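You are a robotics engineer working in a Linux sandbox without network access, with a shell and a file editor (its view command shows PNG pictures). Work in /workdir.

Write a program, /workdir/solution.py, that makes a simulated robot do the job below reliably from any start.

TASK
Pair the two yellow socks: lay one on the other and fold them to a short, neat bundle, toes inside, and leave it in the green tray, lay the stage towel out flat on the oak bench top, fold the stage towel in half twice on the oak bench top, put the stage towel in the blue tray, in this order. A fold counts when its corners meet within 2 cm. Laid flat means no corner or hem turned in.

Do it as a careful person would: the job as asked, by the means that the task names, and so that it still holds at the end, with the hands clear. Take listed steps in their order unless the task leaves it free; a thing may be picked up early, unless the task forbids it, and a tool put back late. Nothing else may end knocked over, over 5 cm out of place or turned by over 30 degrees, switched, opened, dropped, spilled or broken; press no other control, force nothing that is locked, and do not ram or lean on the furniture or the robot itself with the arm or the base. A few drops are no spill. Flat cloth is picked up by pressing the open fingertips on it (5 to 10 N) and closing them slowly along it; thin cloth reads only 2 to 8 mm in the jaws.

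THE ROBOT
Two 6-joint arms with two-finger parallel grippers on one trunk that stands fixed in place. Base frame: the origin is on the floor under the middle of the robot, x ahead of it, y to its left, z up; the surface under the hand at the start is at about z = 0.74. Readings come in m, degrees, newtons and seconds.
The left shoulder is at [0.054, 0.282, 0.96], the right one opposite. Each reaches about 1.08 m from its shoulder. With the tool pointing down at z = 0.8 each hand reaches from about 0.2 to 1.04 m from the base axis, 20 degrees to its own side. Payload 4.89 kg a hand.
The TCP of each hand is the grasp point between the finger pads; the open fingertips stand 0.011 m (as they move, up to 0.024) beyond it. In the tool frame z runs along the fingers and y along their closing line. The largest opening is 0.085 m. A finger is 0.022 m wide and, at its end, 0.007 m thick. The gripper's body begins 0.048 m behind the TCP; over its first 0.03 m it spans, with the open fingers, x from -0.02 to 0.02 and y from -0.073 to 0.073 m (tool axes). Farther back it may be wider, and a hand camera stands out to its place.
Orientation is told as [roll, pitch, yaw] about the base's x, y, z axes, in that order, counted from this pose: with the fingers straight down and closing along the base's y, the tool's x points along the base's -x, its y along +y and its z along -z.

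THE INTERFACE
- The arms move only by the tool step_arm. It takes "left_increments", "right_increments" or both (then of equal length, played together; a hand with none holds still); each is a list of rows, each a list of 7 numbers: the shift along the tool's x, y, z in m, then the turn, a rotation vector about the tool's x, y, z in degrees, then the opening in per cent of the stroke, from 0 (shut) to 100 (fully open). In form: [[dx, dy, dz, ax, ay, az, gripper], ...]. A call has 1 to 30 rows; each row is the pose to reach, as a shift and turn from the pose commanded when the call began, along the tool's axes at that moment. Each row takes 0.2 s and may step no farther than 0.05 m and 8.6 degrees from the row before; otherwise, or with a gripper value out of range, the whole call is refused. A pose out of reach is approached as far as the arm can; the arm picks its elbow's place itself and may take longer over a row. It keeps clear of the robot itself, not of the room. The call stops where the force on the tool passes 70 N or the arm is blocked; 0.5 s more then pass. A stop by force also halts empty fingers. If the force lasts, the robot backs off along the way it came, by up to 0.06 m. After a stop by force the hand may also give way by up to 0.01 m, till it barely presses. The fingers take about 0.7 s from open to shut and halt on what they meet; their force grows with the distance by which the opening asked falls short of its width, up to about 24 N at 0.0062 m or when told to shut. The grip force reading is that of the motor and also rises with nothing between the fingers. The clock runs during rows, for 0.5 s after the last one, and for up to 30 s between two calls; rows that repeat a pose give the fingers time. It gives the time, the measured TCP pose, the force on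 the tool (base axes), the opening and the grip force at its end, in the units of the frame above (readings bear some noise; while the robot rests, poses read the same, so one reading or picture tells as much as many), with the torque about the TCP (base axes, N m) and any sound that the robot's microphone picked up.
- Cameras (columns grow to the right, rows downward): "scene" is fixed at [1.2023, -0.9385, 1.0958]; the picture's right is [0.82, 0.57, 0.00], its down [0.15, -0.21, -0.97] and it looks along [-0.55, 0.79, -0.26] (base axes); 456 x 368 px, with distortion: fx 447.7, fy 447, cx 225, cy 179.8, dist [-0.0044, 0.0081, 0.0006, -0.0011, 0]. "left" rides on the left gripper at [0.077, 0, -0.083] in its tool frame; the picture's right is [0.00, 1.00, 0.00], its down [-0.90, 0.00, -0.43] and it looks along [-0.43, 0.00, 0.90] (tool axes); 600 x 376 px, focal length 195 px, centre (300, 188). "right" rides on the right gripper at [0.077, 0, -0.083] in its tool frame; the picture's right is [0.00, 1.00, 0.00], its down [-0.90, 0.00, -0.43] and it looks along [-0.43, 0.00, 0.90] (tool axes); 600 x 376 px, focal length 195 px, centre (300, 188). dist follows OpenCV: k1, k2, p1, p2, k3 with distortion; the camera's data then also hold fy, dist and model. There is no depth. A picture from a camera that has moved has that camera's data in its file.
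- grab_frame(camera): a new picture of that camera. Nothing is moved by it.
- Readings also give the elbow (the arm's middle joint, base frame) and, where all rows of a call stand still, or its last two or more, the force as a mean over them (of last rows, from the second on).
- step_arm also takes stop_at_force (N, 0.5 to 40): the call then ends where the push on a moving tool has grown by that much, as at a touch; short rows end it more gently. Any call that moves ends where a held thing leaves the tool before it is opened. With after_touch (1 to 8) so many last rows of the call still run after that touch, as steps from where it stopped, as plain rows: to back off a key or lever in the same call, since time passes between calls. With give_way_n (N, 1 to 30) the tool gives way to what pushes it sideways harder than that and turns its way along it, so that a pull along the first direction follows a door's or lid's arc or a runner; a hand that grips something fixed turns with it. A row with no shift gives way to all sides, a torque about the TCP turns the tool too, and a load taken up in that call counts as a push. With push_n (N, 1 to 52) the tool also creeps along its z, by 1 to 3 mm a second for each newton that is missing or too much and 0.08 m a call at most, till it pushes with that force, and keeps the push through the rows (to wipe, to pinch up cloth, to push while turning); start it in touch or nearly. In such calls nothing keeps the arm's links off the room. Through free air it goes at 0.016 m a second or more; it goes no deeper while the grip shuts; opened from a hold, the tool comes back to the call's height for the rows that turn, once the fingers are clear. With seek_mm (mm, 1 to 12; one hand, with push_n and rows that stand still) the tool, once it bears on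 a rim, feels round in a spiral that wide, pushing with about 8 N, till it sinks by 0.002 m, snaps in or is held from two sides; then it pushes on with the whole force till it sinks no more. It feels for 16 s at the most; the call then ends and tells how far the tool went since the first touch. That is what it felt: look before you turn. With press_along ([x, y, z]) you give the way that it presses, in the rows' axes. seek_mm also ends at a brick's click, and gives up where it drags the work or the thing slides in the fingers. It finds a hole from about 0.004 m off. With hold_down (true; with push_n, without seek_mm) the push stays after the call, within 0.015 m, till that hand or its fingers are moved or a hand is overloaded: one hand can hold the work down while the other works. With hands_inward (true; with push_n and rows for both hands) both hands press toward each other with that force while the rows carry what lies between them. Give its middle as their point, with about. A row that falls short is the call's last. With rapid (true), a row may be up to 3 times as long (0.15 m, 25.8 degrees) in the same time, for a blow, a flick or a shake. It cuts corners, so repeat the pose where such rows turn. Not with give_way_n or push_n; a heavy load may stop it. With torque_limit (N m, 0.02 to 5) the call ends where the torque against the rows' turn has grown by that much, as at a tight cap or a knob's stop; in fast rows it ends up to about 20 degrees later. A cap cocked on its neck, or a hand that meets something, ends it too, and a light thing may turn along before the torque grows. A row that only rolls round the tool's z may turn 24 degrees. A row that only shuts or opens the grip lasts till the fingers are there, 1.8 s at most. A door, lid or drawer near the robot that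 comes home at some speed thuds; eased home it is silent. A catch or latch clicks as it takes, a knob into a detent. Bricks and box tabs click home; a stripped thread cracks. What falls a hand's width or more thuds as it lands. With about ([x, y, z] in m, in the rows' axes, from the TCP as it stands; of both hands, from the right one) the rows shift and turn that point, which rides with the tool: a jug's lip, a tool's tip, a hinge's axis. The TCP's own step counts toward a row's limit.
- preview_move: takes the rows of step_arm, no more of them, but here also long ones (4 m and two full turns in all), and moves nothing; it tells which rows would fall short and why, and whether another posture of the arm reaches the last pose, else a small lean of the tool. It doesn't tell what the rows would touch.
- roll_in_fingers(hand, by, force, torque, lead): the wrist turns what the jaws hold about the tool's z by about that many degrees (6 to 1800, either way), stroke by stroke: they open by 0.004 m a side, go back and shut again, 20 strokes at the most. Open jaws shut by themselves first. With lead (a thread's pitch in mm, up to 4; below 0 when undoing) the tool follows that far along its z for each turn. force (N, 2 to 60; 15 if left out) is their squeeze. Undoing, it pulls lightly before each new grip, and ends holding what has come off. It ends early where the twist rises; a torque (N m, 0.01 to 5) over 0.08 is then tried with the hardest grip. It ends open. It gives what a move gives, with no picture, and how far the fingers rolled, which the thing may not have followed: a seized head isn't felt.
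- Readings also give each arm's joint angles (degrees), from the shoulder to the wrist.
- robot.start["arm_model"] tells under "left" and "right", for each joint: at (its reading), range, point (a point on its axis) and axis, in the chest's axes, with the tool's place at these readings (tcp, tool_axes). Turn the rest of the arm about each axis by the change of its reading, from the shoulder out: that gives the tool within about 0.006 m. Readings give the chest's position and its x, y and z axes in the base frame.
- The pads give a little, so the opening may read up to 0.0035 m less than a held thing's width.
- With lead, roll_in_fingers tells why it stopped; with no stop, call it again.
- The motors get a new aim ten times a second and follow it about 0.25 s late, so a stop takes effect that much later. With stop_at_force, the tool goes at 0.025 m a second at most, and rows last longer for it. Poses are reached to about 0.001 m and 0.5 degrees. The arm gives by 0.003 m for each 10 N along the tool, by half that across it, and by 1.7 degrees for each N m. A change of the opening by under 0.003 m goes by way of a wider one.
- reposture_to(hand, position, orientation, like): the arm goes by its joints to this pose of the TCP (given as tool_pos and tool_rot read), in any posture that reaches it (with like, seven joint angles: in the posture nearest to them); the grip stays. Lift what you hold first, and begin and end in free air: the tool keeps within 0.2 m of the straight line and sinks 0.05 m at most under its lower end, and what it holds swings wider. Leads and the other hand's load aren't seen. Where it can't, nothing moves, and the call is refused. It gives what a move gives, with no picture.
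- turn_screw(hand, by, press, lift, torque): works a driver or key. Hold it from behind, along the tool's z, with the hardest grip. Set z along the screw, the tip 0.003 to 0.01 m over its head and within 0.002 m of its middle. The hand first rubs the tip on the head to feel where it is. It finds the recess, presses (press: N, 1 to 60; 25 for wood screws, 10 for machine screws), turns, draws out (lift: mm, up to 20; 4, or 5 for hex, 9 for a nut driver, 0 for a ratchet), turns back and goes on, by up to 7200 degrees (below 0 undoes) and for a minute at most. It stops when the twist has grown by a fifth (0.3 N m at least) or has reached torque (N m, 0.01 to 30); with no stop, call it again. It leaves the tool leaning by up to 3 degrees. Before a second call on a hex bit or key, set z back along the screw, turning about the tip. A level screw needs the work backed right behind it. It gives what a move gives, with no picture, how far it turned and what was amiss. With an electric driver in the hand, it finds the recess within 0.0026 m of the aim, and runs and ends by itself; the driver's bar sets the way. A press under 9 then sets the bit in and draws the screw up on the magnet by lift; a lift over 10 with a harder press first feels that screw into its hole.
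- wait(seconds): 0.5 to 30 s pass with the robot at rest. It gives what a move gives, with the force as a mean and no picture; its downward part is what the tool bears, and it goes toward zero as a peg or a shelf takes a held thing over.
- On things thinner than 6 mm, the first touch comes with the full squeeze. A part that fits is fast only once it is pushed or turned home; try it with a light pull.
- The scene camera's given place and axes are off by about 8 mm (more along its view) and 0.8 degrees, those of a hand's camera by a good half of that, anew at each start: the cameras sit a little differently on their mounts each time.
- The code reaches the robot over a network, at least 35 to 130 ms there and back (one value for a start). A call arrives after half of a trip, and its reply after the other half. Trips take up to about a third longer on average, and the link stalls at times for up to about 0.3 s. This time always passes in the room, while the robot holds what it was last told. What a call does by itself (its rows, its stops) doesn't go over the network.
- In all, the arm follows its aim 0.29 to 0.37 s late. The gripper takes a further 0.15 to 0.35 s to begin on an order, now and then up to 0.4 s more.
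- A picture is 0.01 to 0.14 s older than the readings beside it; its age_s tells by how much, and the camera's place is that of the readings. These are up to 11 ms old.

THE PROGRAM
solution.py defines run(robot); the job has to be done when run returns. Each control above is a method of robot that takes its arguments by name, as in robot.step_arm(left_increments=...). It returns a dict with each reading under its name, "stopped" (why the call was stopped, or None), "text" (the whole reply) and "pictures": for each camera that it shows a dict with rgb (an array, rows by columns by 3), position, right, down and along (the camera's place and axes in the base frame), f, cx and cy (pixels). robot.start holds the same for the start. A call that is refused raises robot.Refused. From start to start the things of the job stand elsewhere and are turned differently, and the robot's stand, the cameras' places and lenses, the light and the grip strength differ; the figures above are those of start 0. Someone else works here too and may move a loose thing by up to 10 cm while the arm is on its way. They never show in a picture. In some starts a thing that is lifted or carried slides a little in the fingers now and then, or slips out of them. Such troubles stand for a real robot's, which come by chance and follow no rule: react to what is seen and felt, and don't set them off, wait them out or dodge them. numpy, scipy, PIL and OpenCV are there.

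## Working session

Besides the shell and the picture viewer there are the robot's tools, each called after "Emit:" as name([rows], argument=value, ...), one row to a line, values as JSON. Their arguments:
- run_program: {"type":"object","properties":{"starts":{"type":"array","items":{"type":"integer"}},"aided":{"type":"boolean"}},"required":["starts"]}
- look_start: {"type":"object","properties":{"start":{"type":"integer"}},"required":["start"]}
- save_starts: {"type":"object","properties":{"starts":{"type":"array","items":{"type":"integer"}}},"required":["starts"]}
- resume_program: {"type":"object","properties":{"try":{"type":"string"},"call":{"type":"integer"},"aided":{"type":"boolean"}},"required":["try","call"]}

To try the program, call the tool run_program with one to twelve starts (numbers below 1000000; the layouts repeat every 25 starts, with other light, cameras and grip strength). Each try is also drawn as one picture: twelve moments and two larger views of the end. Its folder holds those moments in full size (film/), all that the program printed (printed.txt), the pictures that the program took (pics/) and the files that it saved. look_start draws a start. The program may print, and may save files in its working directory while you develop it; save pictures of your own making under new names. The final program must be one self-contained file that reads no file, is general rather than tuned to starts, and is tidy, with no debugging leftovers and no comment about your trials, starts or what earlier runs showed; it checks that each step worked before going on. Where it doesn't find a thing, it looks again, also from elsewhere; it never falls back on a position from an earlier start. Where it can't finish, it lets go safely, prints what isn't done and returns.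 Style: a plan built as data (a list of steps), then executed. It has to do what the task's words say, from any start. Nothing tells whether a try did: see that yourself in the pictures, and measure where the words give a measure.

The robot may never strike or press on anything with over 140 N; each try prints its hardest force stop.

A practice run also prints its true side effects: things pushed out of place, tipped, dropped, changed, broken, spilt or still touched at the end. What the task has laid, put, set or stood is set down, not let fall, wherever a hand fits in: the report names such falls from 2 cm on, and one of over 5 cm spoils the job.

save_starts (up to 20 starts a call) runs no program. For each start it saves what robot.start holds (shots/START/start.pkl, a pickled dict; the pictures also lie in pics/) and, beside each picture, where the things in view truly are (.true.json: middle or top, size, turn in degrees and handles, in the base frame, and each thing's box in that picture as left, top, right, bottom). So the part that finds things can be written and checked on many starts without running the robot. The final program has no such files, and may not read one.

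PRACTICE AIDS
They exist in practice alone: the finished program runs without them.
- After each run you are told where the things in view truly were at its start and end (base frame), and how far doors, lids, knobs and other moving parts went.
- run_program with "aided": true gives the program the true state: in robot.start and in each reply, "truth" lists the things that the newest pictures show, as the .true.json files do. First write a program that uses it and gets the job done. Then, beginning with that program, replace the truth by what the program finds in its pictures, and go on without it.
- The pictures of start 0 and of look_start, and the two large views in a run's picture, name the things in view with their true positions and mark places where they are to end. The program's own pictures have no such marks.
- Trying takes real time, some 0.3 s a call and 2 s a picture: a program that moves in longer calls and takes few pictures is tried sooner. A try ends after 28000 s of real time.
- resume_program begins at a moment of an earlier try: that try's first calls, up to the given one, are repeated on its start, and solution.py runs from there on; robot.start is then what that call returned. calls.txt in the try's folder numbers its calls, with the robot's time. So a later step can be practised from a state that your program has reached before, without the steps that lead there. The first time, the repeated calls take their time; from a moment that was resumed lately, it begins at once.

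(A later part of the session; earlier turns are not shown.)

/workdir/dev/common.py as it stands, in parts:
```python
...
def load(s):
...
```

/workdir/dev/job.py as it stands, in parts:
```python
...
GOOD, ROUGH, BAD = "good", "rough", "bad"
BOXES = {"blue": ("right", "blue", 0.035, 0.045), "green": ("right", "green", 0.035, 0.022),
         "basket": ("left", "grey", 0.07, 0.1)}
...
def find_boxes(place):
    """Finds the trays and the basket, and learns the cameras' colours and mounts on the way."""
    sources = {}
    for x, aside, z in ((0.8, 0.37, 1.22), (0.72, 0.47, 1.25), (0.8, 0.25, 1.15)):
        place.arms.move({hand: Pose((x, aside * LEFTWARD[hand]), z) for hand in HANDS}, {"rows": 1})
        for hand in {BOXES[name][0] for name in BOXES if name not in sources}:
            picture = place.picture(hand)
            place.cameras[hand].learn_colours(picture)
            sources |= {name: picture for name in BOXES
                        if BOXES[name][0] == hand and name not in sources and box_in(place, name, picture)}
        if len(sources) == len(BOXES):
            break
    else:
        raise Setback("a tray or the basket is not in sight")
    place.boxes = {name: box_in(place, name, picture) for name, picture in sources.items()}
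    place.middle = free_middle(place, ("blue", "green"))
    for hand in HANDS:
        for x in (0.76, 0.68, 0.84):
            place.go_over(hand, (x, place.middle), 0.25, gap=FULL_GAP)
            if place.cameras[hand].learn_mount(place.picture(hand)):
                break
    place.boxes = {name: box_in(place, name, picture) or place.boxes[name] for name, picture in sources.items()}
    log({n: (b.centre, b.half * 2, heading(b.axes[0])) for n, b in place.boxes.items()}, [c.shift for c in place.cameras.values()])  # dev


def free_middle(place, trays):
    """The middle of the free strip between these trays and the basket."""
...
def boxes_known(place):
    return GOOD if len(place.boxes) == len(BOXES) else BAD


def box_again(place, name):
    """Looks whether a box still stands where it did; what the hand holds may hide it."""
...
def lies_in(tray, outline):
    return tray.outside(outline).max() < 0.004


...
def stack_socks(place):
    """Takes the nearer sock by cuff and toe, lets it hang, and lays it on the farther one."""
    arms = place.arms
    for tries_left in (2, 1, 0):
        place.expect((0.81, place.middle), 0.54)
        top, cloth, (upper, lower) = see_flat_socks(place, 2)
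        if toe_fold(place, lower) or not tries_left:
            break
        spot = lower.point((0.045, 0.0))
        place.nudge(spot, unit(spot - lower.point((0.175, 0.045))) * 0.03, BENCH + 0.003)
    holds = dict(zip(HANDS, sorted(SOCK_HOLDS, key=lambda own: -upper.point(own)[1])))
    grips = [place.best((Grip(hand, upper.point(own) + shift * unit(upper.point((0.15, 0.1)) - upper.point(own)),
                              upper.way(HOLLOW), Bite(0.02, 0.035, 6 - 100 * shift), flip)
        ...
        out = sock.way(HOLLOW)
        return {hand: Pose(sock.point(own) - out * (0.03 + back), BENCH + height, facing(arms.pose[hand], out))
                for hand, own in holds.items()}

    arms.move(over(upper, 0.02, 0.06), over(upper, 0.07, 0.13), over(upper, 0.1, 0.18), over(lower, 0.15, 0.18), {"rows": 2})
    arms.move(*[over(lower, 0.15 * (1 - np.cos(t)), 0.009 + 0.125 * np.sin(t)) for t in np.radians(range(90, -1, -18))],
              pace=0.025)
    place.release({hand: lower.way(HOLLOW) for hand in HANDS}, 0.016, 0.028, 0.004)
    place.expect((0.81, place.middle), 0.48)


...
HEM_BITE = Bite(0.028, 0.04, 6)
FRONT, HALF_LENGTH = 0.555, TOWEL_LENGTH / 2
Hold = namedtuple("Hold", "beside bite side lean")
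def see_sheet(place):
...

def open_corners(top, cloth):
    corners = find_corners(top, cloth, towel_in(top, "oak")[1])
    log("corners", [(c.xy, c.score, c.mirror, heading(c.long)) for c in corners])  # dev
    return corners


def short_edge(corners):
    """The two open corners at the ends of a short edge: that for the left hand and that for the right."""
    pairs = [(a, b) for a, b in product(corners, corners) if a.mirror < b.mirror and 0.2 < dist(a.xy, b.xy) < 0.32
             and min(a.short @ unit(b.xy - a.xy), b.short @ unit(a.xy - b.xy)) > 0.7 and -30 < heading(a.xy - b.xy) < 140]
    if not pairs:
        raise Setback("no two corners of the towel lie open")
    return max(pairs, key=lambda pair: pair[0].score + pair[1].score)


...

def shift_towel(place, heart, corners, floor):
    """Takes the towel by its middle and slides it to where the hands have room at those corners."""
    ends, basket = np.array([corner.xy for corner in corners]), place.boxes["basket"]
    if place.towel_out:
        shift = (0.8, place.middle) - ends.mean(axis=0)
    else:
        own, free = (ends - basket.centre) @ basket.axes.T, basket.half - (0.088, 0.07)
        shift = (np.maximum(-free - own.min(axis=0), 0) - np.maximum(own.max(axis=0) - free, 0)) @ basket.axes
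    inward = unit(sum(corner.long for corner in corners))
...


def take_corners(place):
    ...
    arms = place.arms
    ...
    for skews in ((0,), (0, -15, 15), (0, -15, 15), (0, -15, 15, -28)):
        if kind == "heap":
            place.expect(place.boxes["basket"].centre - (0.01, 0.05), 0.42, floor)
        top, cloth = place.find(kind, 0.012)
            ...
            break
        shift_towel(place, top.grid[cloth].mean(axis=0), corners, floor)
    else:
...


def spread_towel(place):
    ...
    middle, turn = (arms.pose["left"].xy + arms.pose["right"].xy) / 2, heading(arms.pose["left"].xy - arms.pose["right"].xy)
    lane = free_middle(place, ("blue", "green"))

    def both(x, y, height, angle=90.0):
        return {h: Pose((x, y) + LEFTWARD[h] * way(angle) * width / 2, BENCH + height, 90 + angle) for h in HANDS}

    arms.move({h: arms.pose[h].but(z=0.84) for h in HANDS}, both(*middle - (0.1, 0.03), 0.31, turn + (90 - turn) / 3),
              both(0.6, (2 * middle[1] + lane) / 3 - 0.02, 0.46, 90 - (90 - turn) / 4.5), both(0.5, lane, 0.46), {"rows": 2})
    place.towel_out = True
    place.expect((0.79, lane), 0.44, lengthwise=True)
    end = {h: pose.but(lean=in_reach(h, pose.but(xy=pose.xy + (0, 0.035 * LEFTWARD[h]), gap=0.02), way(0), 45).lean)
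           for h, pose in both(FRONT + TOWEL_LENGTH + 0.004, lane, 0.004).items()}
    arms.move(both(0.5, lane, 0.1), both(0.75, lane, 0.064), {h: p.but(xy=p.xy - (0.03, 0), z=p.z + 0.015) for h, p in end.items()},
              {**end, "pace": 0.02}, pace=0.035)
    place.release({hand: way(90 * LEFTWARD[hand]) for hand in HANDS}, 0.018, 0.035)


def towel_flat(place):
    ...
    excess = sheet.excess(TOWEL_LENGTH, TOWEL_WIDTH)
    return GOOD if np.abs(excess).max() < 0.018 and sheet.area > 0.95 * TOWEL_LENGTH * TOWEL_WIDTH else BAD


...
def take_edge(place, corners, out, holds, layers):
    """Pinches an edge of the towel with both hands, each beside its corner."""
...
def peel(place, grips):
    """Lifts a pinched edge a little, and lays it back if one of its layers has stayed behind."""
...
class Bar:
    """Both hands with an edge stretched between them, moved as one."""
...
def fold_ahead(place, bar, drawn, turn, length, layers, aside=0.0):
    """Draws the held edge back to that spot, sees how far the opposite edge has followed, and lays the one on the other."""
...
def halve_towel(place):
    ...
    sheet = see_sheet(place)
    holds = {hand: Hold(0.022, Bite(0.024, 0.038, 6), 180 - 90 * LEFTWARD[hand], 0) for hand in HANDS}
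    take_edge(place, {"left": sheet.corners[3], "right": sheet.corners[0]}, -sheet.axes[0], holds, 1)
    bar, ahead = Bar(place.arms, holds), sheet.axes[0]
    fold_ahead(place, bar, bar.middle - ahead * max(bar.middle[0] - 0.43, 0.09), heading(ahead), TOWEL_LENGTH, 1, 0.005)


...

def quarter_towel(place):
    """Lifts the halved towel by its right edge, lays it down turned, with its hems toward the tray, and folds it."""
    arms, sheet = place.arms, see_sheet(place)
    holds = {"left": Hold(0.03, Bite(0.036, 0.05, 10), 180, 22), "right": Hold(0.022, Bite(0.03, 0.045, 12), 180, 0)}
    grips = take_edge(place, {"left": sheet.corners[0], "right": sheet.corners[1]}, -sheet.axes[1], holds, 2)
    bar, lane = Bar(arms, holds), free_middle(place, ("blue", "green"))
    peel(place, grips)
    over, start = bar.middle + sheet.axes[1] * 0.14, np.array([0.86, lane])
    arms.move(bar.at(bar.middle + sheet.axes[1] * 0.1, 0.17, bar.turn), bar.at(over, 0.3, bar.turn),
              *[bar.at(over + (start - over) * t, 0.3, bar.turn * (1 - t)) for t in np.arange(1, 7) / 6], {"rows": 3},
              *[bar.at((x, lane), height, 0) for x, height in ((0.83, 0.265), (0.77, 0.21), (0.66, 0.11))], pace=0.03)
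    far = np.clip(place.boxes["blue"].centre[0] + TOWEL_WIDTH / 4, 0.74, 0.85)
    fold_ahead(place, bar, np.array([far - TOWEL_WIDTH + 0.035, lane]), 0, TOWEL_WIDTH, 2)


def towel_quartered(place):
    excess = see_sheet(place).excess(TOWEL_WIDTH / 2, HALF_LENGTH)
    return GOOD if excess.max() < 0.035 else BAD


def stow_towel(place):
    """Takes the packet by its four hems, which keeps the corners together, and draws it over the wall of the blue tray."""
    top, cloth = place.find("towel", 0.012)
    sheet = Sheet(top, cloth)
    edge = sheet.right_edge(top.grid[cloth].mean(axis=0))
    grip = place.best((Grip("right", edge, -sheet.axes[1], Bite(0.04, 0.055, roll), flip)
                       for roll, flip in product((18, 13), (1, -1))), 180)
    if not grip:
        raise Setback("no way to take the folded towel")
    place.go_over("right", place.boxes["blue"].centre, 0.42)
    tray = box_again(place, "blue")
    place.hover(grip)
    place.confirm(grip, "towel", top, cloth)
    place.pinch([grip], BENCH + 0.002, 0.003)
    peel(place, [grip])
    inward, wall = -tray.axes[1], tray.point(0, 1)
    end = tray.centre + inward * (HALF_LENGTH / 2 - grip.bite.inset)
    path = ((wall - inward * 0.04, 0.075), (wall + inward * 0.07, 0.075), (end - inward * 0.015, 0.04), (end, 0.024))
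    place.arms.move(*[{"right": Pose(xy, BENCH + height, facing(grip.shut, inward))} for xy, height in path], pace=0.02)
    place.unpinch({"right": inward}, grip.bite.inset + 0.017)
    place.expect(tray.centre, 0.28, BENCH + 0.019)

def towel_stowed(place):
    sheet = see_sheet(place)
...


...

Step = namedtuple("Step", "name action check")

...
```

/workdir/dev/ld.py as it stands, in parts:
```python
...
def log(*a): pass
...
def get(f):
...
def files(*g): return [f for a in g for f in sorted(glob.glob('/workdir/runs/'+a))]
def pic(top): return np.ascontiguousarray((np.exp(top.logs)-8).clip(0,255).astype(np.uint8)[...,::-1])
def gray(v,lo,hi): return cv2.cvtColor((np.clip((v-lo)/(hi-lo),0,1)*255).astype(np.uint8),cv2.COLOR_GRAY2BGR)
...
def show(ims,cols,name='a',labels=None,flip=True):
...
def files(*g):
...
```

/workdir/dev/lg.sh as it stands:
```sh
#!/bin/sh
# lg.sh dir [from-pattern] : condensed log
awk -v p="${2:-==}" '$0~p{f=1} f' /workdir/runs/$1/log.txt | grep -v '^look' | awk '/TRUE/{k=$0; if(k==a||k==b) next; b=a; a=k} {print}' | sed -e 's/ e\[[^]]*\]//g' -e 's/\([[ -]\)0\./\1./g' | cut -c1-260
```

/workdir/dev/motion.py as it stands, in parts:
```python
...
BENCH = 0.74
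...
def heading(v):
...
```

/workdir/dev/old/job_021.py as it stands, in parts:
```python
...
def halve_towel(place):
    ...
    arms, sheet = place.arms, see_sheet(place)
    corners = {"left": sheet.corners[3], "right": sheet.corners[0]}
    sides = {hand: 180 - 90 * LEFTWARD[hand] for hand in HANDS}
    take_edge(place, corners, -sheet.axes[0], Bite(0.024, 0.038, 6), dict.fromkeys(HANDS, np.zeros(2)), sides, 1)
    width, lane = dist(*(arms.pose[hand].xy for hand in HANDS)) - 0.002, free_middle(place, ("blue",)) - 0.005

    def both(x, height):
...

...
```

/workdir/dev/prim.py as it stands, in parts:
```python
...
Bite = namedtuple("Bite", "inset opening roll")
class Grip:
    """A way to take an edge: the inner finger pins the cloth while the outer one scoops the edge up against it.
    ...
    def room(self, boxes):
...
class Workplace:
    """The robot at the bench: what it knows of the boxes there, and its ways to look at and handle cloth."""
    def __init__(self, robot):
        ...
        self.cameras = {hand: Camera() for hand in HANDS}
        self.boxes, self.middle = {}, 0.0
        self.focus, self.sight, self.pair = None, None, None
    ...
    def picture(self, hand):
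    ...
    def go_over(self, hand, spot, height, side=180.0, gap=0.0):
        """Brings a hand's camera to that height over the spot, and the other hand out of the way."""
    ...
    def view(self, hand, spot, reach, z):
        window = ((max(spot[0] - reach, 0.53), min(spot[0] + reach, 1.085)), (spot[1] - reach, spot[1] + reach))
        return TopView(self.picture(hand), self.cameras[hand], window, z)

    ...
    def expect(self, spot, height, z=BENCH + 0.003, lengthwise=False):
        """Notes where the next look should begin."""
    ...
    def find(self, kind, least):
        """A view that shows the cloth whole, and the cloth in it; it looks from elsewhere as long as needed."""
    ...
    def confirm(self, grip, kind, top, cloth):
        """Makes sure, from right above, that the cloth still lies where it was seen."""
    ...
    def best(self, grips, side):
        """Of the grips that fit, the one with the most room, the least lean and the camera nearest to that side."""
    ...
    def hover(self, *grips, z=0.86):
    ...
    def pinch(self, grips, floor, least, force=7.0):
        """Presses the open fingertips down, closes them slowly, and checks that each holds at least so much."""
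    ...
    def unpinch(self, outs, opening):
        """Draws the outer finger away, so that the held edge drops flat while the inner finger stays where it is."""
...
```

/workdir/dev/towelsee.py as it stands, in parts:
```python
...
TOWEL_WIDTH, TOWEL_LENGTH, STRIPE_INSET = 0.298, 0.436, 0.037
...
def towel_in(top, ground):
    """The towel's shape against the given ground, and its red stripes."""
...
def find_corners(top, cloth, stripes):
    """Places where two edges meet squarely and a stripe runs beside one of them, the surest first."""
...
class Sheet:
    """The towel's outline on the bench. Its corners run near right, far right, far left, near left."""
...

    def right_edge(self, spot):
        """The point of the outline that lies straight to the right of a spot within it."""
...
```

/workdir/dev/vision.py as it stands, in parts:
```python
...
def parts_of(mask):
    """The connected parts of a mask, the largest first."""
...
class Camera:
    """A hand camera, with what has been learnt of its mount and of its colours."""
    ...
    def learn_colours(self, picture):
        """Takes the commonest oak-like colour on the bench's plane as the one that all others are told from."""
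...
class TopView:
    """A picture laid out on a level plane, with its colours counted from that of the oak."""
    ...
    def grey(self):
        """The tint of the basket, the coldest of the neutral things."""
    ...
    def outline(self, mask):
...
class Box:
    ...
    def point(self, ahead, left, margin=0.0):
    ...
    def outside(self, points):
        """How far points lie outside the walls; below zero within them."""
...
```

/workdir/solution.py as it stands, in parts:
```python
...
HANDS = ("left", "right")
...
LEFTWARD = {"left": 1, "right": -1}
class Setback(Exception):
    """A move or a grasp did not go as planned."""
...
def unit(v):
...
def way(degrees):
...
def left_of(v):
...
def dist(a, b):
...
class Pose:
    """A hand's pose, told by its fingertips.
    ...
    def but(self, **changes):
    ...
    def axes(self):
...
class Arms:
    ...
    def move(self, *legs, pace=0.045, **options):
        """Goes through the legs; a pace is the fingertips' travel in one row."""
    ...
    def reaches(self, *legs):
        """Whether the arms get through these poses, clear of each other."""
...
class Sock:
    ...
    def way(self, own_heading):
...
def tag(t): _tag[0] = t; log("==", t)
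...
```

```bash
cd /workdir/dev; cat ld.py; python3 pk.py a 2 1 '../runs/023_start8/v00[789]*spread*' '../runs/023_start8/v01[01]*spread*' '../runs/023_start25/*swung*'; ./lg.sh 023_start19 '== spread' | tail -22 | cut -c1-220; for s in 2 12 13 19 25 29 48; do grep -A1 -B4 '^== halve' ../runs/023_start$s/log.txt | grep '^sheet' | tail -1 | cut -c1-120; done
```

```text
import pickle,glob,sys
def log(*a): pass
exec(''.join(open('/workdir/dev/'+f).read() for f in ['head.py','motion.py','vision.py','socksee.py','towelsee.py','prim.py','job.py']))
def get(f):
    p=pickle.load(open(f,'rb')); c=Camera(); c.shift=p.get('shift',c.shift); c.oak=p.get('oak',c.oak); return p,c
def files(*g): return [f for a in g for f in sorted(glob.glob('/workdir/runs/'+a))]
def pic(top): return np.ascontiguousarray((np.exp(top.logs)-8).clip(0,255).astype(np.uint8)[...,::-1])
def gray(v,lo,hi): return cv2.cvtColor((np.clip((v-lo)/(hi-lo),0,1)*255).astype(np.uint8),cv2.COLOR_GRAY2BGR)
def px(top,P): return np.round((np.asarray(P)-top.origin)[...,::-1]/top.cell).astype(np.int32)
def show(ims,cols,name='a',labels=None,flip=True):
    if flip: ims=[np.ascontiguousarray(i[::-1,::-1]) for i in ims]
    for i,l in zip(ims,labels or []): cv2.putText(i,l,(3,12),0,0.42,(0,255,255),1)
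    H=max(i.shape[0] for i in ims);W=max(i.shape[1] for i in ims)
    ims=[cv2.copyMakeBorder(i,0,H-i.shape[0]+2,0,W-i.shape[1]+2,0) for i in ims]
    while len(ims)%cols: ims.append(ims[0]*0)
    cv2.imwrite('/workdir/view/'+name+'.png',np.vstack([np.hstack(ims[i:i+cols]) for i in range(0,len(ims),cols)]))
def lab(f): return f.split('/')[-2].split('start')[-1]+' '+f.split('/')[-1][1:-4].replace('right','R').replace('left','L')
_files=files
def files(*g):
    out=[]
    for a in g:
        if ':' in a:
            d,tags=a.split(':')
            for r in sorted(glob.glob('/workdir/runs/'+d)):
                for t in tags.split(','):
                    k=-1
                    if '@' in t: t,k=t.split('@'); k=int(k)
                    out+=sorted(glob.glob(r+'/v*'+t+'*.pkl'))[k:][:1]
        else: out+=_files(a)
    return out
[73.3 +20] n17   l: [.871, .395, .88] s180 l[.0, 1.0] F[.2, -.2, .0] gap 60.3
[75.3 +4] n6   l: [.841, .338, 1.06] s180 l[.0, .0] F[.6, .4, .3] gap .1 r: [.55, -.437, 1.05] s180 l[.0, .0] F[-.4, -.2, .4] gap .0
   TRUE  [.864, .409, .762] [[.702, .302, .754], [.987, .276, .747], [.962, .524, .755], [.785, .464, .748]] top .812 sides [.286, .249, .187, .182]
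find heap [.831, .338] .42 area .053 cut .0
corners [[[.984, .274], .86, -1, 108.0], [[.7, .294], .798, 1, 72.0]]
grip left .023 [.093, -9.994] [.028, .037, 3] 0
grip right .01 [9.466, 9.716] [.028, .04, 6] 0
[80.8 +11] n14   l: [.971, .284, .87] s108 l[4.0, -11.0] F[.0, -.4, -.6] gap 37.2 r: [.55, -.437, 1.05] s72 l[.0, .0] F[.5, -.3, .8] gap .0
[85.3 +6] n19   l: [.971, .284, .87] s108 l[4.0, -11.0] F[-.5, -.5, .1] gap 37.2 r: [.712, .305, .87] s72 l[11.0, 12.0] F[-.6, .1, .7] gap 40.0
confirm .043 .008
[87.4 +5] n5   l: [.971, .284, .75] s108 l[.0, -10.0] F[.0, -.1, .0] gap 37.2 r: [.712, .305, .75] s72 l[10.0, 10.0] F[.4, -.2, -.3] gap 40.0
[90.3 +11] n11 {'push_n': 7.0}  l: [.958, .28, .75] s108 l[.0, -10.0] F[2.4, .5, 5.8] gap 5.1 r: [.725, .3, .75] s72 l[10.0, 11.0] F[-2.1, -.1, 5.9] gap 2.7
[92.0 +7] n2   l: [.958, .28, .762] s108 l[.0, -10.0] F[-.5, -.4, .0] gap 2.6 r: [.725, .3, .762] s72 l[10.0, 11.0] F[.9, -.1, -.3] gap 2.7
[97.2 +19] n22   l: [.5, .1, 1.2] s180 l[.0, .0] F[-.1, -1.0, -.3] gap 2.6 r: [.5, -.146, 1.2] s180 l[.0, .0] F[-.1, -1.0, -.6] gap 2.7
[103.7 +27] n28   l: [.995, .1, .744] s180 l[18.0, -1.0] F[-1.2, .0, 2.5] gap 2.6 r: [.995, -.146, .744] s180 l[14.0, 1.0] F[-1.7, .0, 5.1] gap 2.7
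[106.4 +13] n10   l: [.995, .14, .814] s180 l[18.0, -1.0] F[-.3, .1, -.3] gap 18.6 r: [.995, -.186, .816] s180 l[14.0, 1.0] F[-1.0, -.8, -.4] gap 18.4
[110.5 +4] n16   l: [.55, .403, 1.05] s180 l[.0, .0] F[.2, .4, -.2] gap .0 r: [.781, -.021, 1.08] s270 l[1.0, .0] F[-.1, .6, -.9] gap .0
   TRUE  [.791, -.033, .745] [[.58, -.178, .743], [1.011, -.178, .758], [.988, .103, .758], [.58, .117, .743]] top .771 sides [.431, .282, .408, .295]
find towel [.79, -.023] .44 area .123 cut .0
sheet [[.58, -.179], [1.018, -.183], [.992, .118], [.58, .115]] sides [.437, .302, .412, .294] size [.446, .3] blunt .024 area .123
VERDICT lay the towel out flat bad
[113.5 +6] n11   l: [.55, .403, 1.05] s180 l[.0, .0] F[.1, .6, -.1] gap .0 r: [.55, -.437, 1.05] s180 l[.0, .0] F[-.1, .3, .5] gap .0
sheet [[0.569, -0.261], [1.009, -0.267], [1.005, 0.032], [0.584, 0.035]] sides [0.44, 0.299, 0.421, 0.297] size [0.442, 
sheet [[0.576, -0.238], [1.009, -0.229], [1.001, 0.065], [0.566, 0.057]] sides [0.433, 0.294, 0.436, 0.296] size [0.446,
sheet [[0.588, -0.139], [1.023, -0.134], [1.014, 0.161], [0.579, 0.157]] sides [0.436, 0.295, 0.435, 0.296] size [0.447,
sheet [[0.586, -0.18], [1.022, -0.162], [1.009, 0.133], [0.581, 0.115]] sides [0.437, 0.296, 0.428, 0.294] size [0.442, 
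sheet [[0.581, -0.201], [1.014, -0.202], [1.01, 0.094], [0.578, 0.095]] sides [0.433, 0.296, 0.432, 0.296] size [0.442, 
sheet [[0.573, -0.257], [1.012, -0.246], [1.001, 0.051], [0.574, 0.042]] sides [0.439, 0.297, 0.427, 0.299] size [0.444,
```

View /workdir/view/a.png

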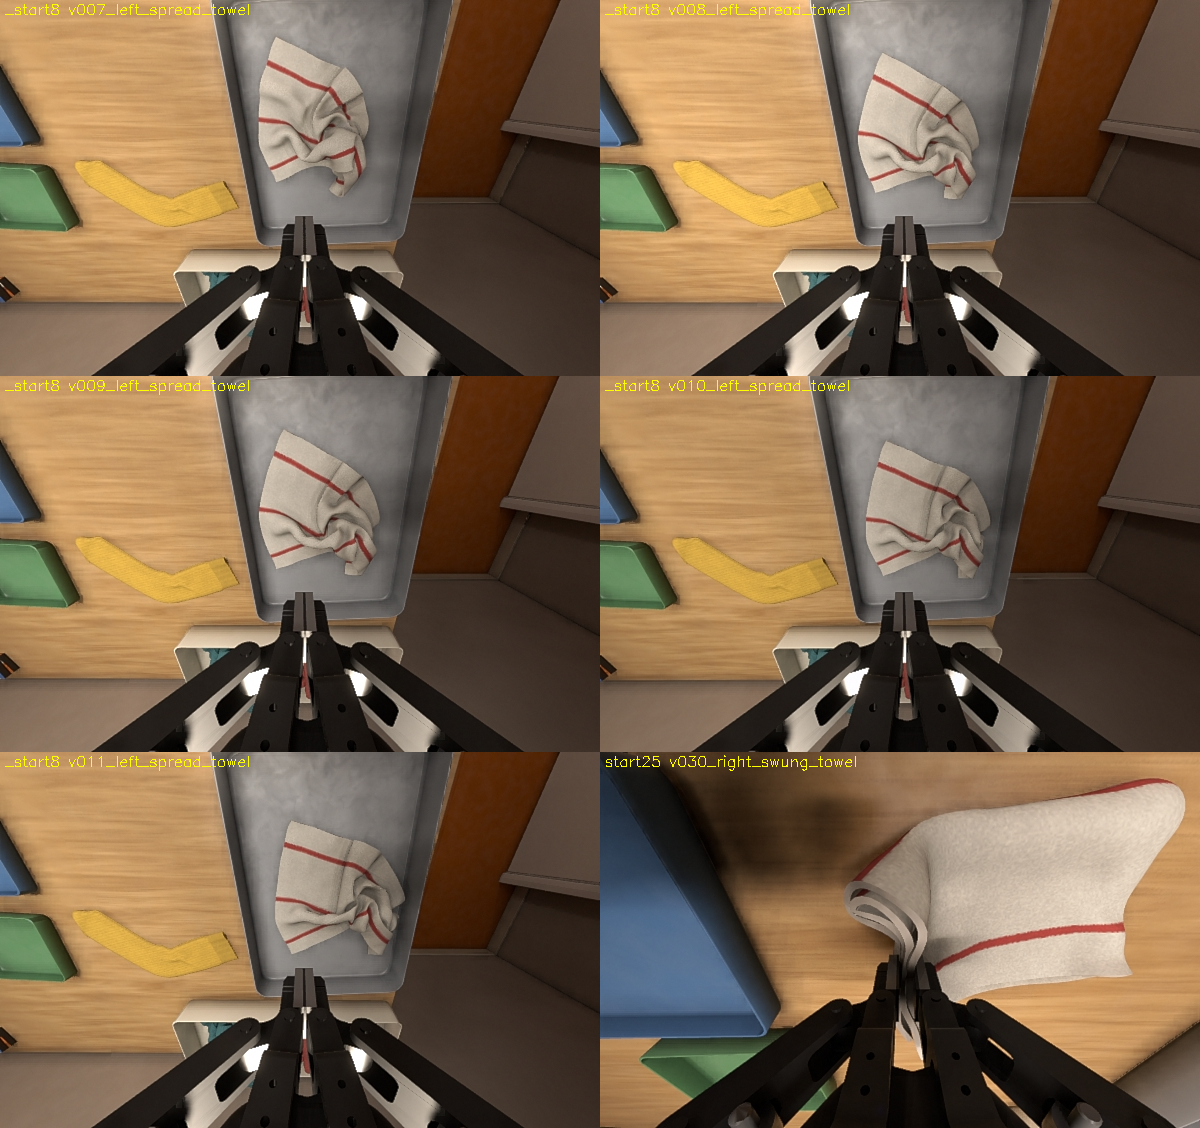

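```bash
cd /workdir/dev; cat > t4.py <<'E'
exec(open('/workdir/dev/ld.py').read())
ims=[]
for f in files(*sys.argv[1:]):
    p,c=get(f); spot,h,z,_=p['focus']
    top=TopView(p,c,((max(spot[0]-.25,.53),min(spot[0]+.25,1.085)),(spot[1]-.15,spot[1]+.3)),z)
    b=[t for t in p['truth'] if 'basket' in t['name']][0]; print(b)
    cloth,st=towel_in(top,'grey'); cloth=parts_of(cloth)[0]
    print(top.grey(),[(c.xy.round(3),round(float(c.score),2),c.mirror,round(heading(c.long))) for c in find_corners(top,cloth,towel_in(top,'oak')[1])])
    im=pic(top); m=im.copy(); m[cloth]=m[cloth]//2+np.uint8([0,100,0]); m[st]=(0,0,255)
    ims+=[cv2.resize(i,None,fx=1.7,fy=1.7) for i in (im,m,gray(top.yellow,-.5,-.2))]
show(ims,3,'a')
E
python3 t4.py '023_start8/v01[01]*'
```

```text
{'name': 'grey basket', 'centre': [0.796, 0.436, 0.775], 'size': [0.34, 0.47, 0.07], 'yaw': -87.0, 'tilt': 0, 'foot_top_z': [0.74, 0.81]}
-0.38381034 [(array([0.661, 0.358]), 0.81, 1, 72), (array([0.941, 0.346]), 0.61, -1, 114), (array([0.951, 0.564]), 0.55, 1, -108)]
{'name': 'grey basket', 'centre': [0.796, 0.436, 0.775], 'size': [0.34, 0.47, 0.07], 'yaw': -87.0, 'tilt': 0, 'foot_top_z': [0.74, 0.81]}
-0.384053 [(array([0.669, 0.366]), 0.83, 1, 72), (array([0.955, 0.588]), 0.77, 1, -102)]
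```

View /workdir/view/a.png

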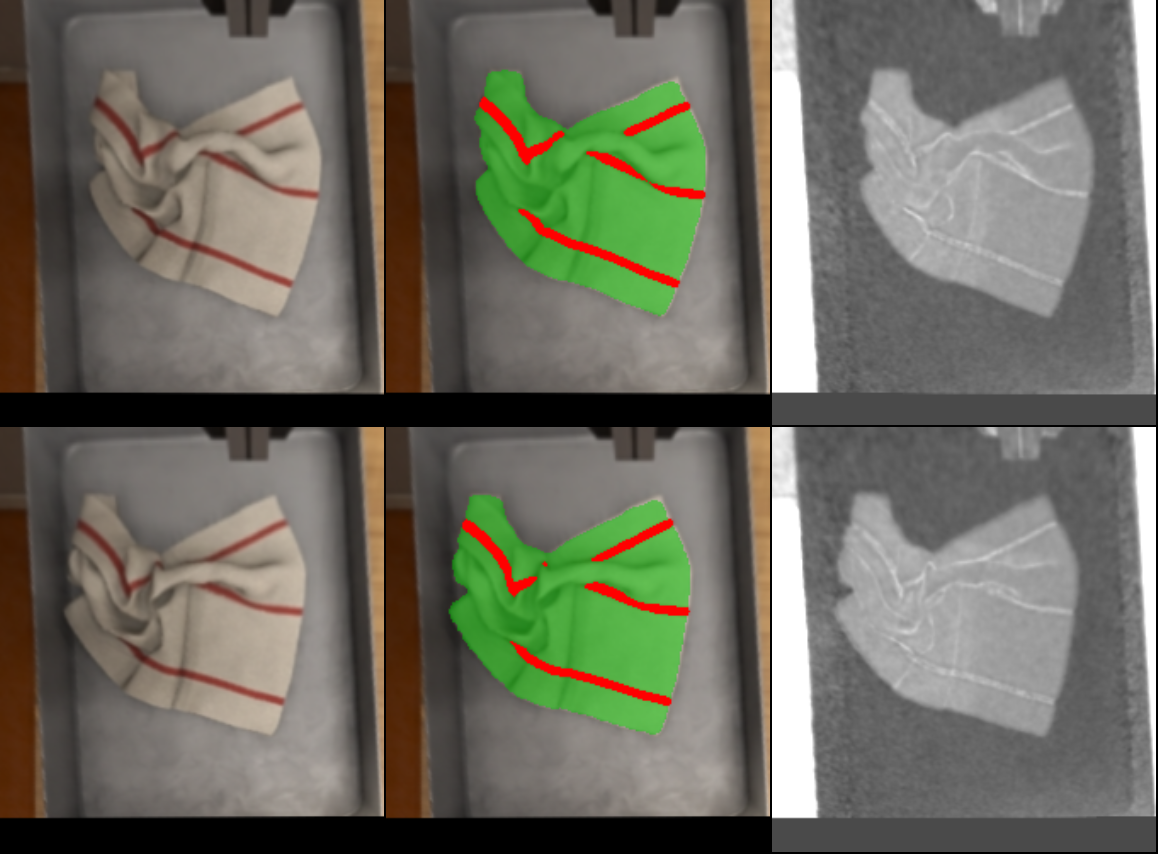

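```bash
cd /workdir/dev; cat > t5.py <<'E'
exec(open('/workdir/dev/ld.py').read())
seen=set()
for r in sorted(glob.glob('/workdir/runs/0[12]*_start*'))[::-1]:
    s=r.split('start')[-1]
    fs=sorted(glob.glob(r+'/v*right_find_boxes.pkl')); later=sorted(glob.glob(r+'/v*right_[chs]*.pkl'))
    if s in seen or len(fs)<2 or not later: continue
    seen.add(s)
    p,c=get(fs[-1]); c=get(later[0])[1]
    y=p['position'][1]
    top=TopView(p,c,((0.48,0.7),(y-.2,y+.2)),BENCH,0.001)
    l=top.light
    out=[]
    for j in (20,110,200,290,380):
        col=np.median(l[:,j-15:j+15],axis=1); g=col[4:]-col[:-4]; g[~top.seen[:-4,j]]=0; g[130:]=0
        out.append(round(0.48+(g.argmax()+2)*.001,3))
    print(s,out)
E
python3 t5.py; python3 - <<'E'
import json,glob
f=sorted(glob.glob('/workdir/shots/*/pics/*scene*.true.json')+glob.glob('/workdir/shots/*/*scene*.true.json'))
print(len(f)); d=json.load(open(f[0])); print([ (t['name']) for t in (d if isinstance(d,list) else d.get('things',[]))])
E
```

```text
48 [np.float64(0.482), np.float64(0.482), np.float64(0.482), np.float64(0.482), np.float64(0.482)]
29 [np.float64(0.482), np.float64(0.482), np.float64(0.482), np.float64(0.482), np.float64(0.482)]
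25 [np.float64(0.482), np.float64(0.482), np.float64(0.482), np.float64(0.482), np.float64(0.482)]
2 [np.float64(0.482), np.float64(0.482), np.float64(0.482), np.float64(0.482), np.float64(0.482)]
19 [np.float64(0.482), np.float64(0.482), np.float64(0.482), np.float64(0.482), np.float64(0.482)]
13 [np.float64(0.482), np.float64(0.482), np.float64(0.482), np.float64(0.482), np.float64(0.482)]
12 [np.float64(0.482), np.float64(0.482), np.float64(0.482), np.float64(0.482), np.float64(0.482)]
8 [np.float64(0.482), np.float64(0.482), np.float64(0.482), np.float64(0.482), np.float64(0.482)]
45 [np.float64(0.482), np.float64(0.482), np.float64(0.482), np.float64(0.482), np.float64(0.482)]
30 [np.float64(0.482), np.float64(0.482), np.float64(0.482), np.float64(0.482), np.float64(0.482)]
58 [np.float64(0.482), np.float64(0.482), np.float64(0.482), np.float64(0.482), np.float64(0.482)]
4 [np.float64(0.482), np.float64(0.482), np.float64(0.482), np.float64(0.482), np.float64(0.482)]
32 [np.float64(0.482), np.float64(0.482), np.float64(0.482), np.float64(0.482), np.float64(0.482)]
0 [np.float64(0.482), np.float64(0.482), np.float64(0.482), np.float64(0.482), np.float64(0.482)]
25
['green tray inside', 'yellow sock', 'yellow sock', 'stage towel', 'oak bench top', 'blue tray inside', 'grey basket']
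```

```bash
cd /workdir/dev; python3 - <<'E'
import json,glob
f=sorted(glob.glob('/workdir/shots/*/pics/*scene*.true.json')+glob.glob('/workdir/shots/*/*scene*.true.json'))
for x in f[:25]:
    d=json.load(open(x)); d=d if isinstance(d,list) else d.get('things',[])
    print(x.split('/')[3],[{k:v for k,v in t.items() if k not in('name','box')} for t in d if t['name']=='oak bench top'])
E
cat > t5.py <<'E'
exec(open('/workdir/dev/ld.py').read())
seen=set()
for r in sorted(glob.glob('/workdir/runs/0[12]*_start*'))[::-1]:
    s=r.split('start')[-1]
    fs=sorted(glob.glob(r+'/v*right_find_boxes.pkl')); later=sorted(glob.glob(r+'/v*right_[chs]*.pkl'))
    if s in seen or len(fs)<2 or not later: continue
    seen.add(s)
    p,c=get(fs[0]); c=get(later[0])[1]
    top=TopView(p,c,((0.48,0.7),(-.2,.2)),BENCH,0.001)
    l=top.light
    out=[]
    for j in (20,110,200,290,380):
        col=np.median(l[:,j-15:j+15],axis=1); g=col[4:]-col[:-4]; g[~top.seen[:-4,j]]=0; g[130:]=0
        out.append(round(float(0.48+(g.argmax()+2)*.001),3))
    print(s,out)
E
python3 t5.py
```

```text
0 [{'top': [0.949, -0.15, 0.74], 'size': [1.49, 0.789], 'yaw': -90.0}]
1 [{'top': [0.949, -0.2, 0.74], 'size': [1.49, 0.789], 'yaw': -90.0}]
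10 [{'top': [0.949, -0.2, 0.74], 'size': [1.49, 0.789], 'yaw': -90.0}]
11 [{'top': [0.949, -0.2, 0.74], 'size': [1.49, 0.789], 'yaw': -90.0}]
12 [{'top': [0.949, -0.2, 0.74], 'size': [1.49, 0.789], 'yaw': -90.0}]
13 [{'top': [0.949, -0.1, 0.74], 'size': [1.49, 0.789], 'yaw': -90.0}]
14 [{'top': [0.949, -0.2, 0.74], 'size': [1.49, 0.789], 'yaw': -90.0}]
15 [{'top': [0.949, -0.3, 0.74], 'size': [1.49, 0.789], 'yaw': -90.0}]
16 [{'top': [0.949, -0.3, 0.74], 'size': [1.49, 0.789], 'yaw': -90.0}]
17 [{'top': [0.949, -0.2, 0.74], 'size': [1.49, 0.789], 'yaw': -90.0}]
18 [{'top': [0.949, -0.2, 0.74], 'size': [1.49, 0.789], 'yaw': -90.0}]
19 [{'top': [0.949, -0.15, 0.74], 'size': [1.49, 0.789], 'yaw': -90.0}]
2 [{'top': [0.949, -0.25, 0.74], 'size': [1.49, 0.789], 'yaw': -90.0}]
20 [{'top': [0.949, -0.2, 0.74], 'size': [1.49, 0.789], 'yaw': -90.0}]
21 [{'top': [0.949, -0.2, 0.74], 'size': [1.49, 0.789], 'yaw': -90.0}]
22 [{'top': [0.949, -0.2, 0.74], 'size': [1.49, 0.789], 'yaw': -90.0}]
23 [{'top': [0.95, -0.25, 0.74], 'size': [1.49, 0.789], 'yaw': -90.0}]
24 [{'top': [0.949, -0.15, 0.74], 'size': [1.49, 0.789], 'yaw': -90.0}]
3 [{'top': [0.949, -0.15, 0.74], 'size': [1.49, 0.789], 'yaw': -90.0}]
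4 [{'top': [0.949, -0.2, 0.74], 'size': [1.49, 0.789], 'yaw': -90.0}]
5 [{'top': [0.949, -0.2, 0.74], 'size': [1.49, 0.789], 'yaw': -90.0}]
6 [{'top': [0.949, -0.2, 0.74], 'size': [1.49, 0.789], 'yaw': -90.0}]
7 [{'top': [0.949, -0.3, 0.74], 'size': [1.49, 0.789], 'yaw': -90.0}]
8 [{'top': [0.949, -0.1, 0.74], 'size': [1.49, 0.789], 'yaw': -90.0}]
9 [{'top': [0.949, -0.25, 0.74], 'size': [1.49, 0.789], 'yaw': -90.0}]
48 [0.548, 0.548, 0.548, 0.548, 0.548]
29 [0.572, 0.59, 0.554, 0.554, 0.554]
25 [0.585, 0.593, 0.561, 0.611, 0.592]
2 [0.591, 0.591, 0.611, 0.591, 0.574]
19 [0.568, 0.604, 0.602, 0.61, 0.588]
13 [0.567, 0.572, 0.589, 0.589, 0.592]
12 [0.553, 0.553, 0.553, 0.553, 0.552]
8 [0.577, 0.569, 0.586, 0.587, 0.589]
45 [0.573, 0.591, 0.591, 0.595, 0.596]
30 [0.573, 0.603, 0.601, 0.592, 0.596]
58 [0.556, 0.555, 0.556, 0.556, 0.557]
4 [0.567, 0.584, 0.606, 0.605, 0.59]
32 [0.597, 0.588, 0.587, 0.59, 0.564]
0 [0.579, 0.587, 0.584, 0.605, 0.583]
```

```bash
cd /workdir/dev; cp job.py old/job_023.py; cp prim.py old/prim_023.py; python3 - <<'E'
import re
j=open('job.py').read(); p=open('prim.py').read(); t=open('towelsee.py').read(); v=open('vision.py').read()
def rep(s,a,b,n=1):
    assert s.count(a)>=1,a
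    return s.replace(a,b) if n==0 else s.replace(a,b,n)
# front edge
v+='''

def find_front(picture, camera, y):
    """How far ahead the oak begins, or None."""
    top = TopView(picture, camera, ((0.4, 0.7), (y - 0.2, y + 0.2)), BENCH, 0.001)
    rise = np.where(top.seen[:-4] & top.seen[4:] & (np.abs(top.light[4:]) < 0.4), top.light[4:] - top.light[:-4], 0)
    profile = np.median(rise, axis=1)
    return top.grid[profile.argmax() + 2, 0, 0] if profile.max() > 0.2 else None
'''
p=rep(p,"self.boxes, self.middle = {}, 0.0","self.boxes, self.middle, self.front = {}, 0.0, None")
p=rep(p,"""        window = ((max(spot[0] - reach, 0.53), min(spot[0] + reach, 1.085)), (spot[1] - reach, spot[1] + reach))
        return TopView(self.picture(hand), self.cameras[hand], window, z)""",
"""        ahead = np.clip([spot[0] - reach, spot[0] + reach], self.front - 0.025, self.front + 0.53)
        return TopView(self.picture(hand), self.cameras[hand], (ahead, (spot[1] - reach, spot[1] + reach)), z)""")
j=rep(j,"""    log({n: (b.centre""","""    for hand, x in (("right", 0.62), ("left", 0.56)):
        if place.front is None:
            place.go_over(hand, (x, place.middle), 0.25)
            place.front = find_front(place.picture(hand), place.cameras[hand], place.middle)
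    log("front", place.front)  # dev
    log({n: (b.centre""")
j=rep(j,"return GOOD if len(place.boxes) == len(BOXES) else BAD","return GOOD if len(place.boxes) == len(BOXES) and place.front else BAD")
j=rep(j,"FRONT, HALF_LENGTH = 0.555, TOWEL_LENGTH / 2","HALF_LENGTH = TOWEL_LENGTH / 2")
j=rep(j,"""both(0.6, (2 * middle[1] + lane) / 3 - 0.02, 0.46, 90 - (90 - turn) / 4.5), both(0.5, lane, 0.46), {"rows": 2})""",
"""both(front + 0.045, (2 * middle[1] + lane) / 3 - 0.02, 0.46, 90 - (90 - turn) / 4.5),
              both(front - 0.055, lane, 0.46), {"rows": 2})""")
j=rep(j,"""    lane = free_middle(place, ("blue", "green"))

    def both""","""    front, lane = place.front, free_middle(place, ("blue", "green"))

    def both""")
j=rep(j,"place.expect((0.79, lane), 0.44, lengthwise=True)","place.expect((front + 0.24, lane), 0.44, lengthwise=True)")
j=rep(j,"both(FRONT + TOWEL_LENGTH + 0.004, lane, 0.004)","both(front + TOWEL_LENGTH + 0.012, lane, 0.004)")
j=rep(j,"""    arms.move(both(0.5, lane, 0.1), both(0.75, lane, 0.064), {h: p.but(xy=p.xy - (0.03, 0), z=p.z + 0.015) for h, p in end.items()},
              {**end, "pace": 0.02}, pace=0.035)""","""    arms.move(both(front - 0.055, lane, 0.1), both(front + 0.195, lane, 0.064),
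              {h: p.but(xy=p.xy - (0.03, 0), z=p.z + 0.015) for h, p in end.items()}, {**end, "pace": 0.02}, pace=0.035)""")
j=rep(j,"max(bar.middle[0] - 0.43, 0.09)","max(bar.middle[0] - place.front + 0.125, 0.09)")
j=rep(j,"""    holds = {hand: Hold(0.022, Bite(0.024, 0.038, 6), 180 - 90 * LEFTWARD[hand], 0) for hand in HANDS}
    take_edge(place, {"left": sheet.corners[3], "right": sheet.corners[0]}, -sheet.axes[0], holds, 1)
""","""    corners = {"left": sheet.corners[3], "right": sheet.corners[0]}
    holds = {h: Hold(0.022, Bite(0.024, 0.024 + np.clip(corner[0] - place.front - 0.006, 0.006, 0.014), 6), 180 - 90 * LEFTWARD[h], 0)
             for h, corner in corners.items()}
    take_edge(place, corners, -sheet.axes[0], holds, 1)
""")
j=rep(j,"""    return GOOD if np.abs(excess).max() < 0.018 and sheet.area > 0.95 * TOWEL_LENGTH * TOWEL_WIDTH else BAD""",
"""    whole = np.abs(excess).max() < 0.018 and sheet.area > 0.95 * TOWEL_LENGTH * TOWEL_WIDTH
    return GOOD if whole and sheet.corners[:, 0].min() > place.front + 0.009 else BAD""")
# corners
a=j.index("def short_edge"); b=j.index("def shift_towel")
j=j[:a]+'''def short_edge(place, kind, floor):
    """A view of the towel, and the open corners at the ends of a short edge: for the left hand and for the right."""
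    basket = place.boxes["basket"]
    for offset, height in (((-0.01, -0.05), 0.42), ((0.04, 0.0), 0.48), ((0.02, -0.12), 0.4)):
        place.expect((basket.centre if kind == "heap" else np.array([0.81, place.middle])) + offset, height, floor)
        top, cloth = place.find(kind, 0.012)
        corners = find_corners(top, cloth, towel_in(top, "oak")[1])
        log("corners", [(c.xy, c.score, c.mirror, heading(c.long)) for c in corners])  # dev
        pairs = [(a, b) for a, b in product(corners, corners)
                 if a.mirror < b.mirror and 0.2 < dist(a.xy, b.xy) < 0.32 and -30 < heading(a.xy - b.xy) < 140
                 and min(a.short @ unit(b.xy - a.xy), b.short @ unit(a.xy - b.xy)) > 0.7]
        if pairs:
            return top, cloth, max(pairs, key=lambda pair: pair[0].score + pair[1].score)
    raise Setback("no two corners of the towel lie open")


def corner_grip(place, hand, corner, skews, nods):
    """A grip on the long edge beside a corner that clears the boxes, or None."""
    for skew in skews:
        grip = place.best((Grip(hand, corner.xy + corner.long * 0.014, way(heading(-corner.short) + skew), bite,
                                LEFTWARD[hand], -corner.long * nod)
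                           for bite, nod in product((HEM_BITE, Bite(0.028, 0.037, 3)), nods)), 90)
        if grip:
            log("grip", hand, grip.room(place.boxes.values()), grip.open.lean, grip.bite, skew)  # dev
            return grip
    return None


def corner_grips(place, corners, skews):
    """Grips for both hands, the left one leaning so far that its arm keeps well clear of the right one; or None."""
    right = corner_grip(place, "right", corners[1], skews, (0, 8))
    for nods in ((0, 12, 24), (12, 24), (24,)):
        left = right and corner_grip(place, "left", corners[0], skews, nods)
        if left and place.arms.reaches(*[{"left": left.open.but(xy=left.open.xy - (0, 0.025), z=z),
                                          "right": right.open.but(z=z)} for z in (0.87, 0.81, 0.75)]):
            return [left, right]
    return None


'''+j[b:]
a=j.index("def open_corners"); b=j.index("def short_edge"); j=j[:a]+j[b:]
a=j.index('        if kind == "heap":\n            place.expect(place.boxes["basket"]'); b=j.index("        shift_towel(place, top.grid")
j=j[:a]+'''        top, cloth, corners = short_edge(place, kind, floor)
        grips = corner_grips(place, corners, skews)
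        if grips:
            break
'''+j[b:]
# fold two and stow
a=j.index("def quarter_towel"); b=j.index("def towel_stowed")
j=j[:a]+'''def quarter_towel(place):
    """Takes the right edge of the halved towel and lays it on the left one."""
    sheet = see_sheet(place)
    holds = {"left": Hold(0.03, Bite(0.036, 0.05, 10), 180, 22), "right": Hold(0.022, Bite(0.03, 0.045, 12), 180, 0)}
    grips = take_edge(place, {"left": sheet.corners[0], "right": sheet.corners[1]}, -sheet.axes[1], holds, 2)
    bar = Bar(place.arms, holds)
    peel(place, grips)
    fold_ahead(place, bar, bar.middle - sheet.axes[1] * 0.03, heading(sheet.axes[1]), TOWEL_WIDTH, 2)


def towel_quartered(place):
    excess = see_sheet(place).excess(HALF_LENGTH, TOWEL_WIDTH / 2)
    return GOOD if excess.max() < 0.035 else BAD


def stow_towel(place):
    """Takes the packet by its four hems, which keeps the corners together, swings it round on the bench
    and draws it over the wall of the blue tray."""
    top, cloth = place.find("towel", 0.012)
    sheet, heart = Sheet(top, cloth), top.grid[cloth].mean(axis=0)
    grip = place.best((Grip("right", sheet.far_edge(heart), sheet.axes[0], Bite(0.04, 0.055, roll), flip)
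                       for roll, flip in product((18, 13), (1, -1))), 270)
    if not grip:
        raise Setback("no way to take the folded towel")
    place.go_over("right", place.boxes["blue"].centre, 0.42)
    tray = box_again(place, "blue")
    place.hover(grip)
    place.confirm(grip, "towel", top, cloth)
    place.pinch([grip], BENCH + 0.002, 0.003)
    peel(place, [grip])
    inward, wall = -tray.axes[1], tray.point(0, 1)
    first, last, lean = heading(grip.out), heading(inward), grip.shut.lean @ left_of(grip.out)

    def held(xy, height, turn):
        return {"right": Pose(xy, BENCH + height, grip.shut.side + turn - first, way(turn + 90) * lean)}

    pivots = np.linspace(grip.shut.xy - grip.out * 0.11, (tray.centre[0], heart[1] - 0.07), 7)
    place.arms.move(*[held(pivot + way(turn) * 0.105, 0.055, turn)
                      for pivot, turn in zip(pivots, np.linspace(first, last, 7))], pace=0.02)
    end = tray.centre + inward * (HALF_LENGTH / 2 - grip.bite.inset)
    path = ((wall - inward * 0.04, 0.075), (wall + inward * 0.07, 0.075), (end - inward * 0.015, 0.04), (end, 0.024))
    place.arms.move(*[held(xy, height, last) for xy, height in path], pace=0.02)
    place.unpinch({"right": inward}, grip.bite.inset + 0.017)
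    place.expect(tray.centre, 0.28, BENCH + 0.019)


'''+j[b:]
a=t.index("    def right_edge")
t=t[:a]+'''    def far_edge(self, spot):
        """The point of the outline that lies straight ahead of a spot within it."""
        own = (self.outline - spot) @ self.axes.T
        return self.outline[np.where(np.abs(own[:, 1]) < 0.003, own[:, 0], -1).argmax()]
'''
j=rep(j,"tray.outside(outline).max() < 0.004","tray.outside(outline).max() < 0.008")
j=rep(j,'''    place.expect((0.81, place.middle), 0.48)''','''    place.expect((0.81, place.middle), 0.54)''')
# plan
a=j.index("Step = namedtuple")
j=j[:a]+'''Step = namedtuple("Step", "name action check builds_on_last")

PLAN = [
    Step("find the trays and the basket", find_boxes, boxes_known, False),
    Step("lay one sock on the other", stack_socks, socks_stacked, False),
    Step("fold the toes in", fold_toes, toes_folded, False),
    Step("fold the socks to a bundle", fold_heels, socks_bundled, False),
    Step("put the bundle in the green tray", stow_bundle, bundle_stowed, False),
    Step("bring the basket within reach", draw_basket, boxes_known, False),
    Step("lay the towel out flat", spread_towel, towel_flat, False),
    Step("fold the towel in half", halve_towel, towel_halved, True),
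    Step("fold the towel in half again", quarter_towel, towel_quartered, False),
    Step("put the towel in the blue tray", stow_towel, towel_stowed, False),
]
TRIES = 4


def guarded(place, name, *calls):
    """What the last call returns; None, with the trouble printed, if one of them fails."""
    try:
        return [call(place) for call in calls][-1]
    except (Setback, place.robot.Refused) as trouble:
        print(f"{name}: {trouble}")
        log("TROUBLE", name, trouble)  # dev
        return None


def run(robot):
    place, index, tries = Workplace(robot), 0, [0] * len(PLAN)
    while index < len(PLAN) and tries[index] < TRIES:
        step = PLAN[index]
        tag(step.action.__name__)  # dev
        place.wary = tries[index] == 0
        tries[index] += 1
        verdict = guarded(place, step.name, step.action, step.check)
        log("VERDICT", step.name, verdict)  # dev
        if verdict == GOOD:
            index += 1
            continue
        if verdict is None:
            guarded(place, "let go", Workplace.let_go)
        elif step.action not in (spread_towel, stack_socks, fold_toes):
            break
        if step.builds_on_last and guarded(place, step.name, PLAN[index - 1].check) != GOOD:
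            index -= 1
    if index < len(PLAN):
        print("Not done:", "; ".join(step.name for step in PLAN[index:]))
    guarded(place, "stand back", Workplace.stand_back)
'''
open('job.py','w').write(j); open('prim.py','w').write(p); open('towelsee.py','w').write(t); open('vision.py','w').write(v)
E
cat mk.sh; ./mk.sh; python3 -m pyflakes ../solution.py 2>&1 | head; grep -n "FRONT" ../solution.py; cat > t6.py <<'E'
exec(open('/workdir/dev/ld.py').read())
for s in range(25):
    st=pickle.load(open(f'/workdir/shots/{s}/start.pkl','rb')); out=[]
    for h in HANDS:
        c=Camera(); p=st['pictures'][h]; c.learn_colours(p); r=find_front(p,c,p['position'][1]*.5); out.append(r and round(float(r),3))
    print(s,out,end='; ')
E
python3 t6.py
```

```text
#!/bin/sh
cd /workdir/dev; cat head.py motion.py vision.py socksee.py towelsee.py prim.py job.py devkit.py "$@" > ../solution.py; python3 -m py_compile ../solution.py
python3.13: No module named pyflakes
0 [0.55, 0.544]; 1 [0.546, 0.542]; 2 [0.55, 0.549]; 3 [0.548, 0.547]; 4 [0.549, 0.544]; 5 [0.553, 0.547]; 6 [0.544, 0.545]; 7 [0.553, 0.55]; 8 [0.552, 0.546]; 9 [0.546, 0.549]; 10 [0.546, 0.542]; 11 [0.548, 0.55]; 12 [0.546, 0.549]; 13 [0.554, 0.547]; 14 [0.55, 0.548]; 15 [0.549, 0.554]; 16 [0.548, 0.543]; 17 [0.544, 0.552]; 18 [0.547, 0.543]; 19 [0.549, 0.548]; 20 [0.548, 0.547]; 21 [0.551, 0.552]; 22 [0.553, 0.549]; 23 [0.545, 0.548]; 24 [0.545, 0.555]; 
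```

```bash
cd /workdir/dev; sed -i 's/(("right", 0.62), ("left", 0.56))/(("right", 0.62), ("left", 0.65))/' job.py; ./mk.sh; cd ..; python3 - <<'E'
import ast,builtins,sys
src=open('solution.py').read(); tree=ast.parse(src)
names={n.id for n in ast.walk(tree) if isinstance(n,ast.Name) and isinstance(n.ctx,ast.Load)}
defs={n.id for n in ast.walk(tree) if isinstance(n,ast.Name) and not isinstance(n.ctx,ast.Load)}|{n.name for n in ast.walk(tree) if isinstance(n,(ast.FunctionDef,ast.ClassDef,ast.ExceptHandler))}|{a.arg for a in ast.walk(tree) if isinstance(a,ast.arg)}|{(a.asname or a.name) for a in ast.walk(tree) if isinstance(a,ast.alias)}|set(dir(builtins))
print(names-defs)
E
```

```text
set()
```

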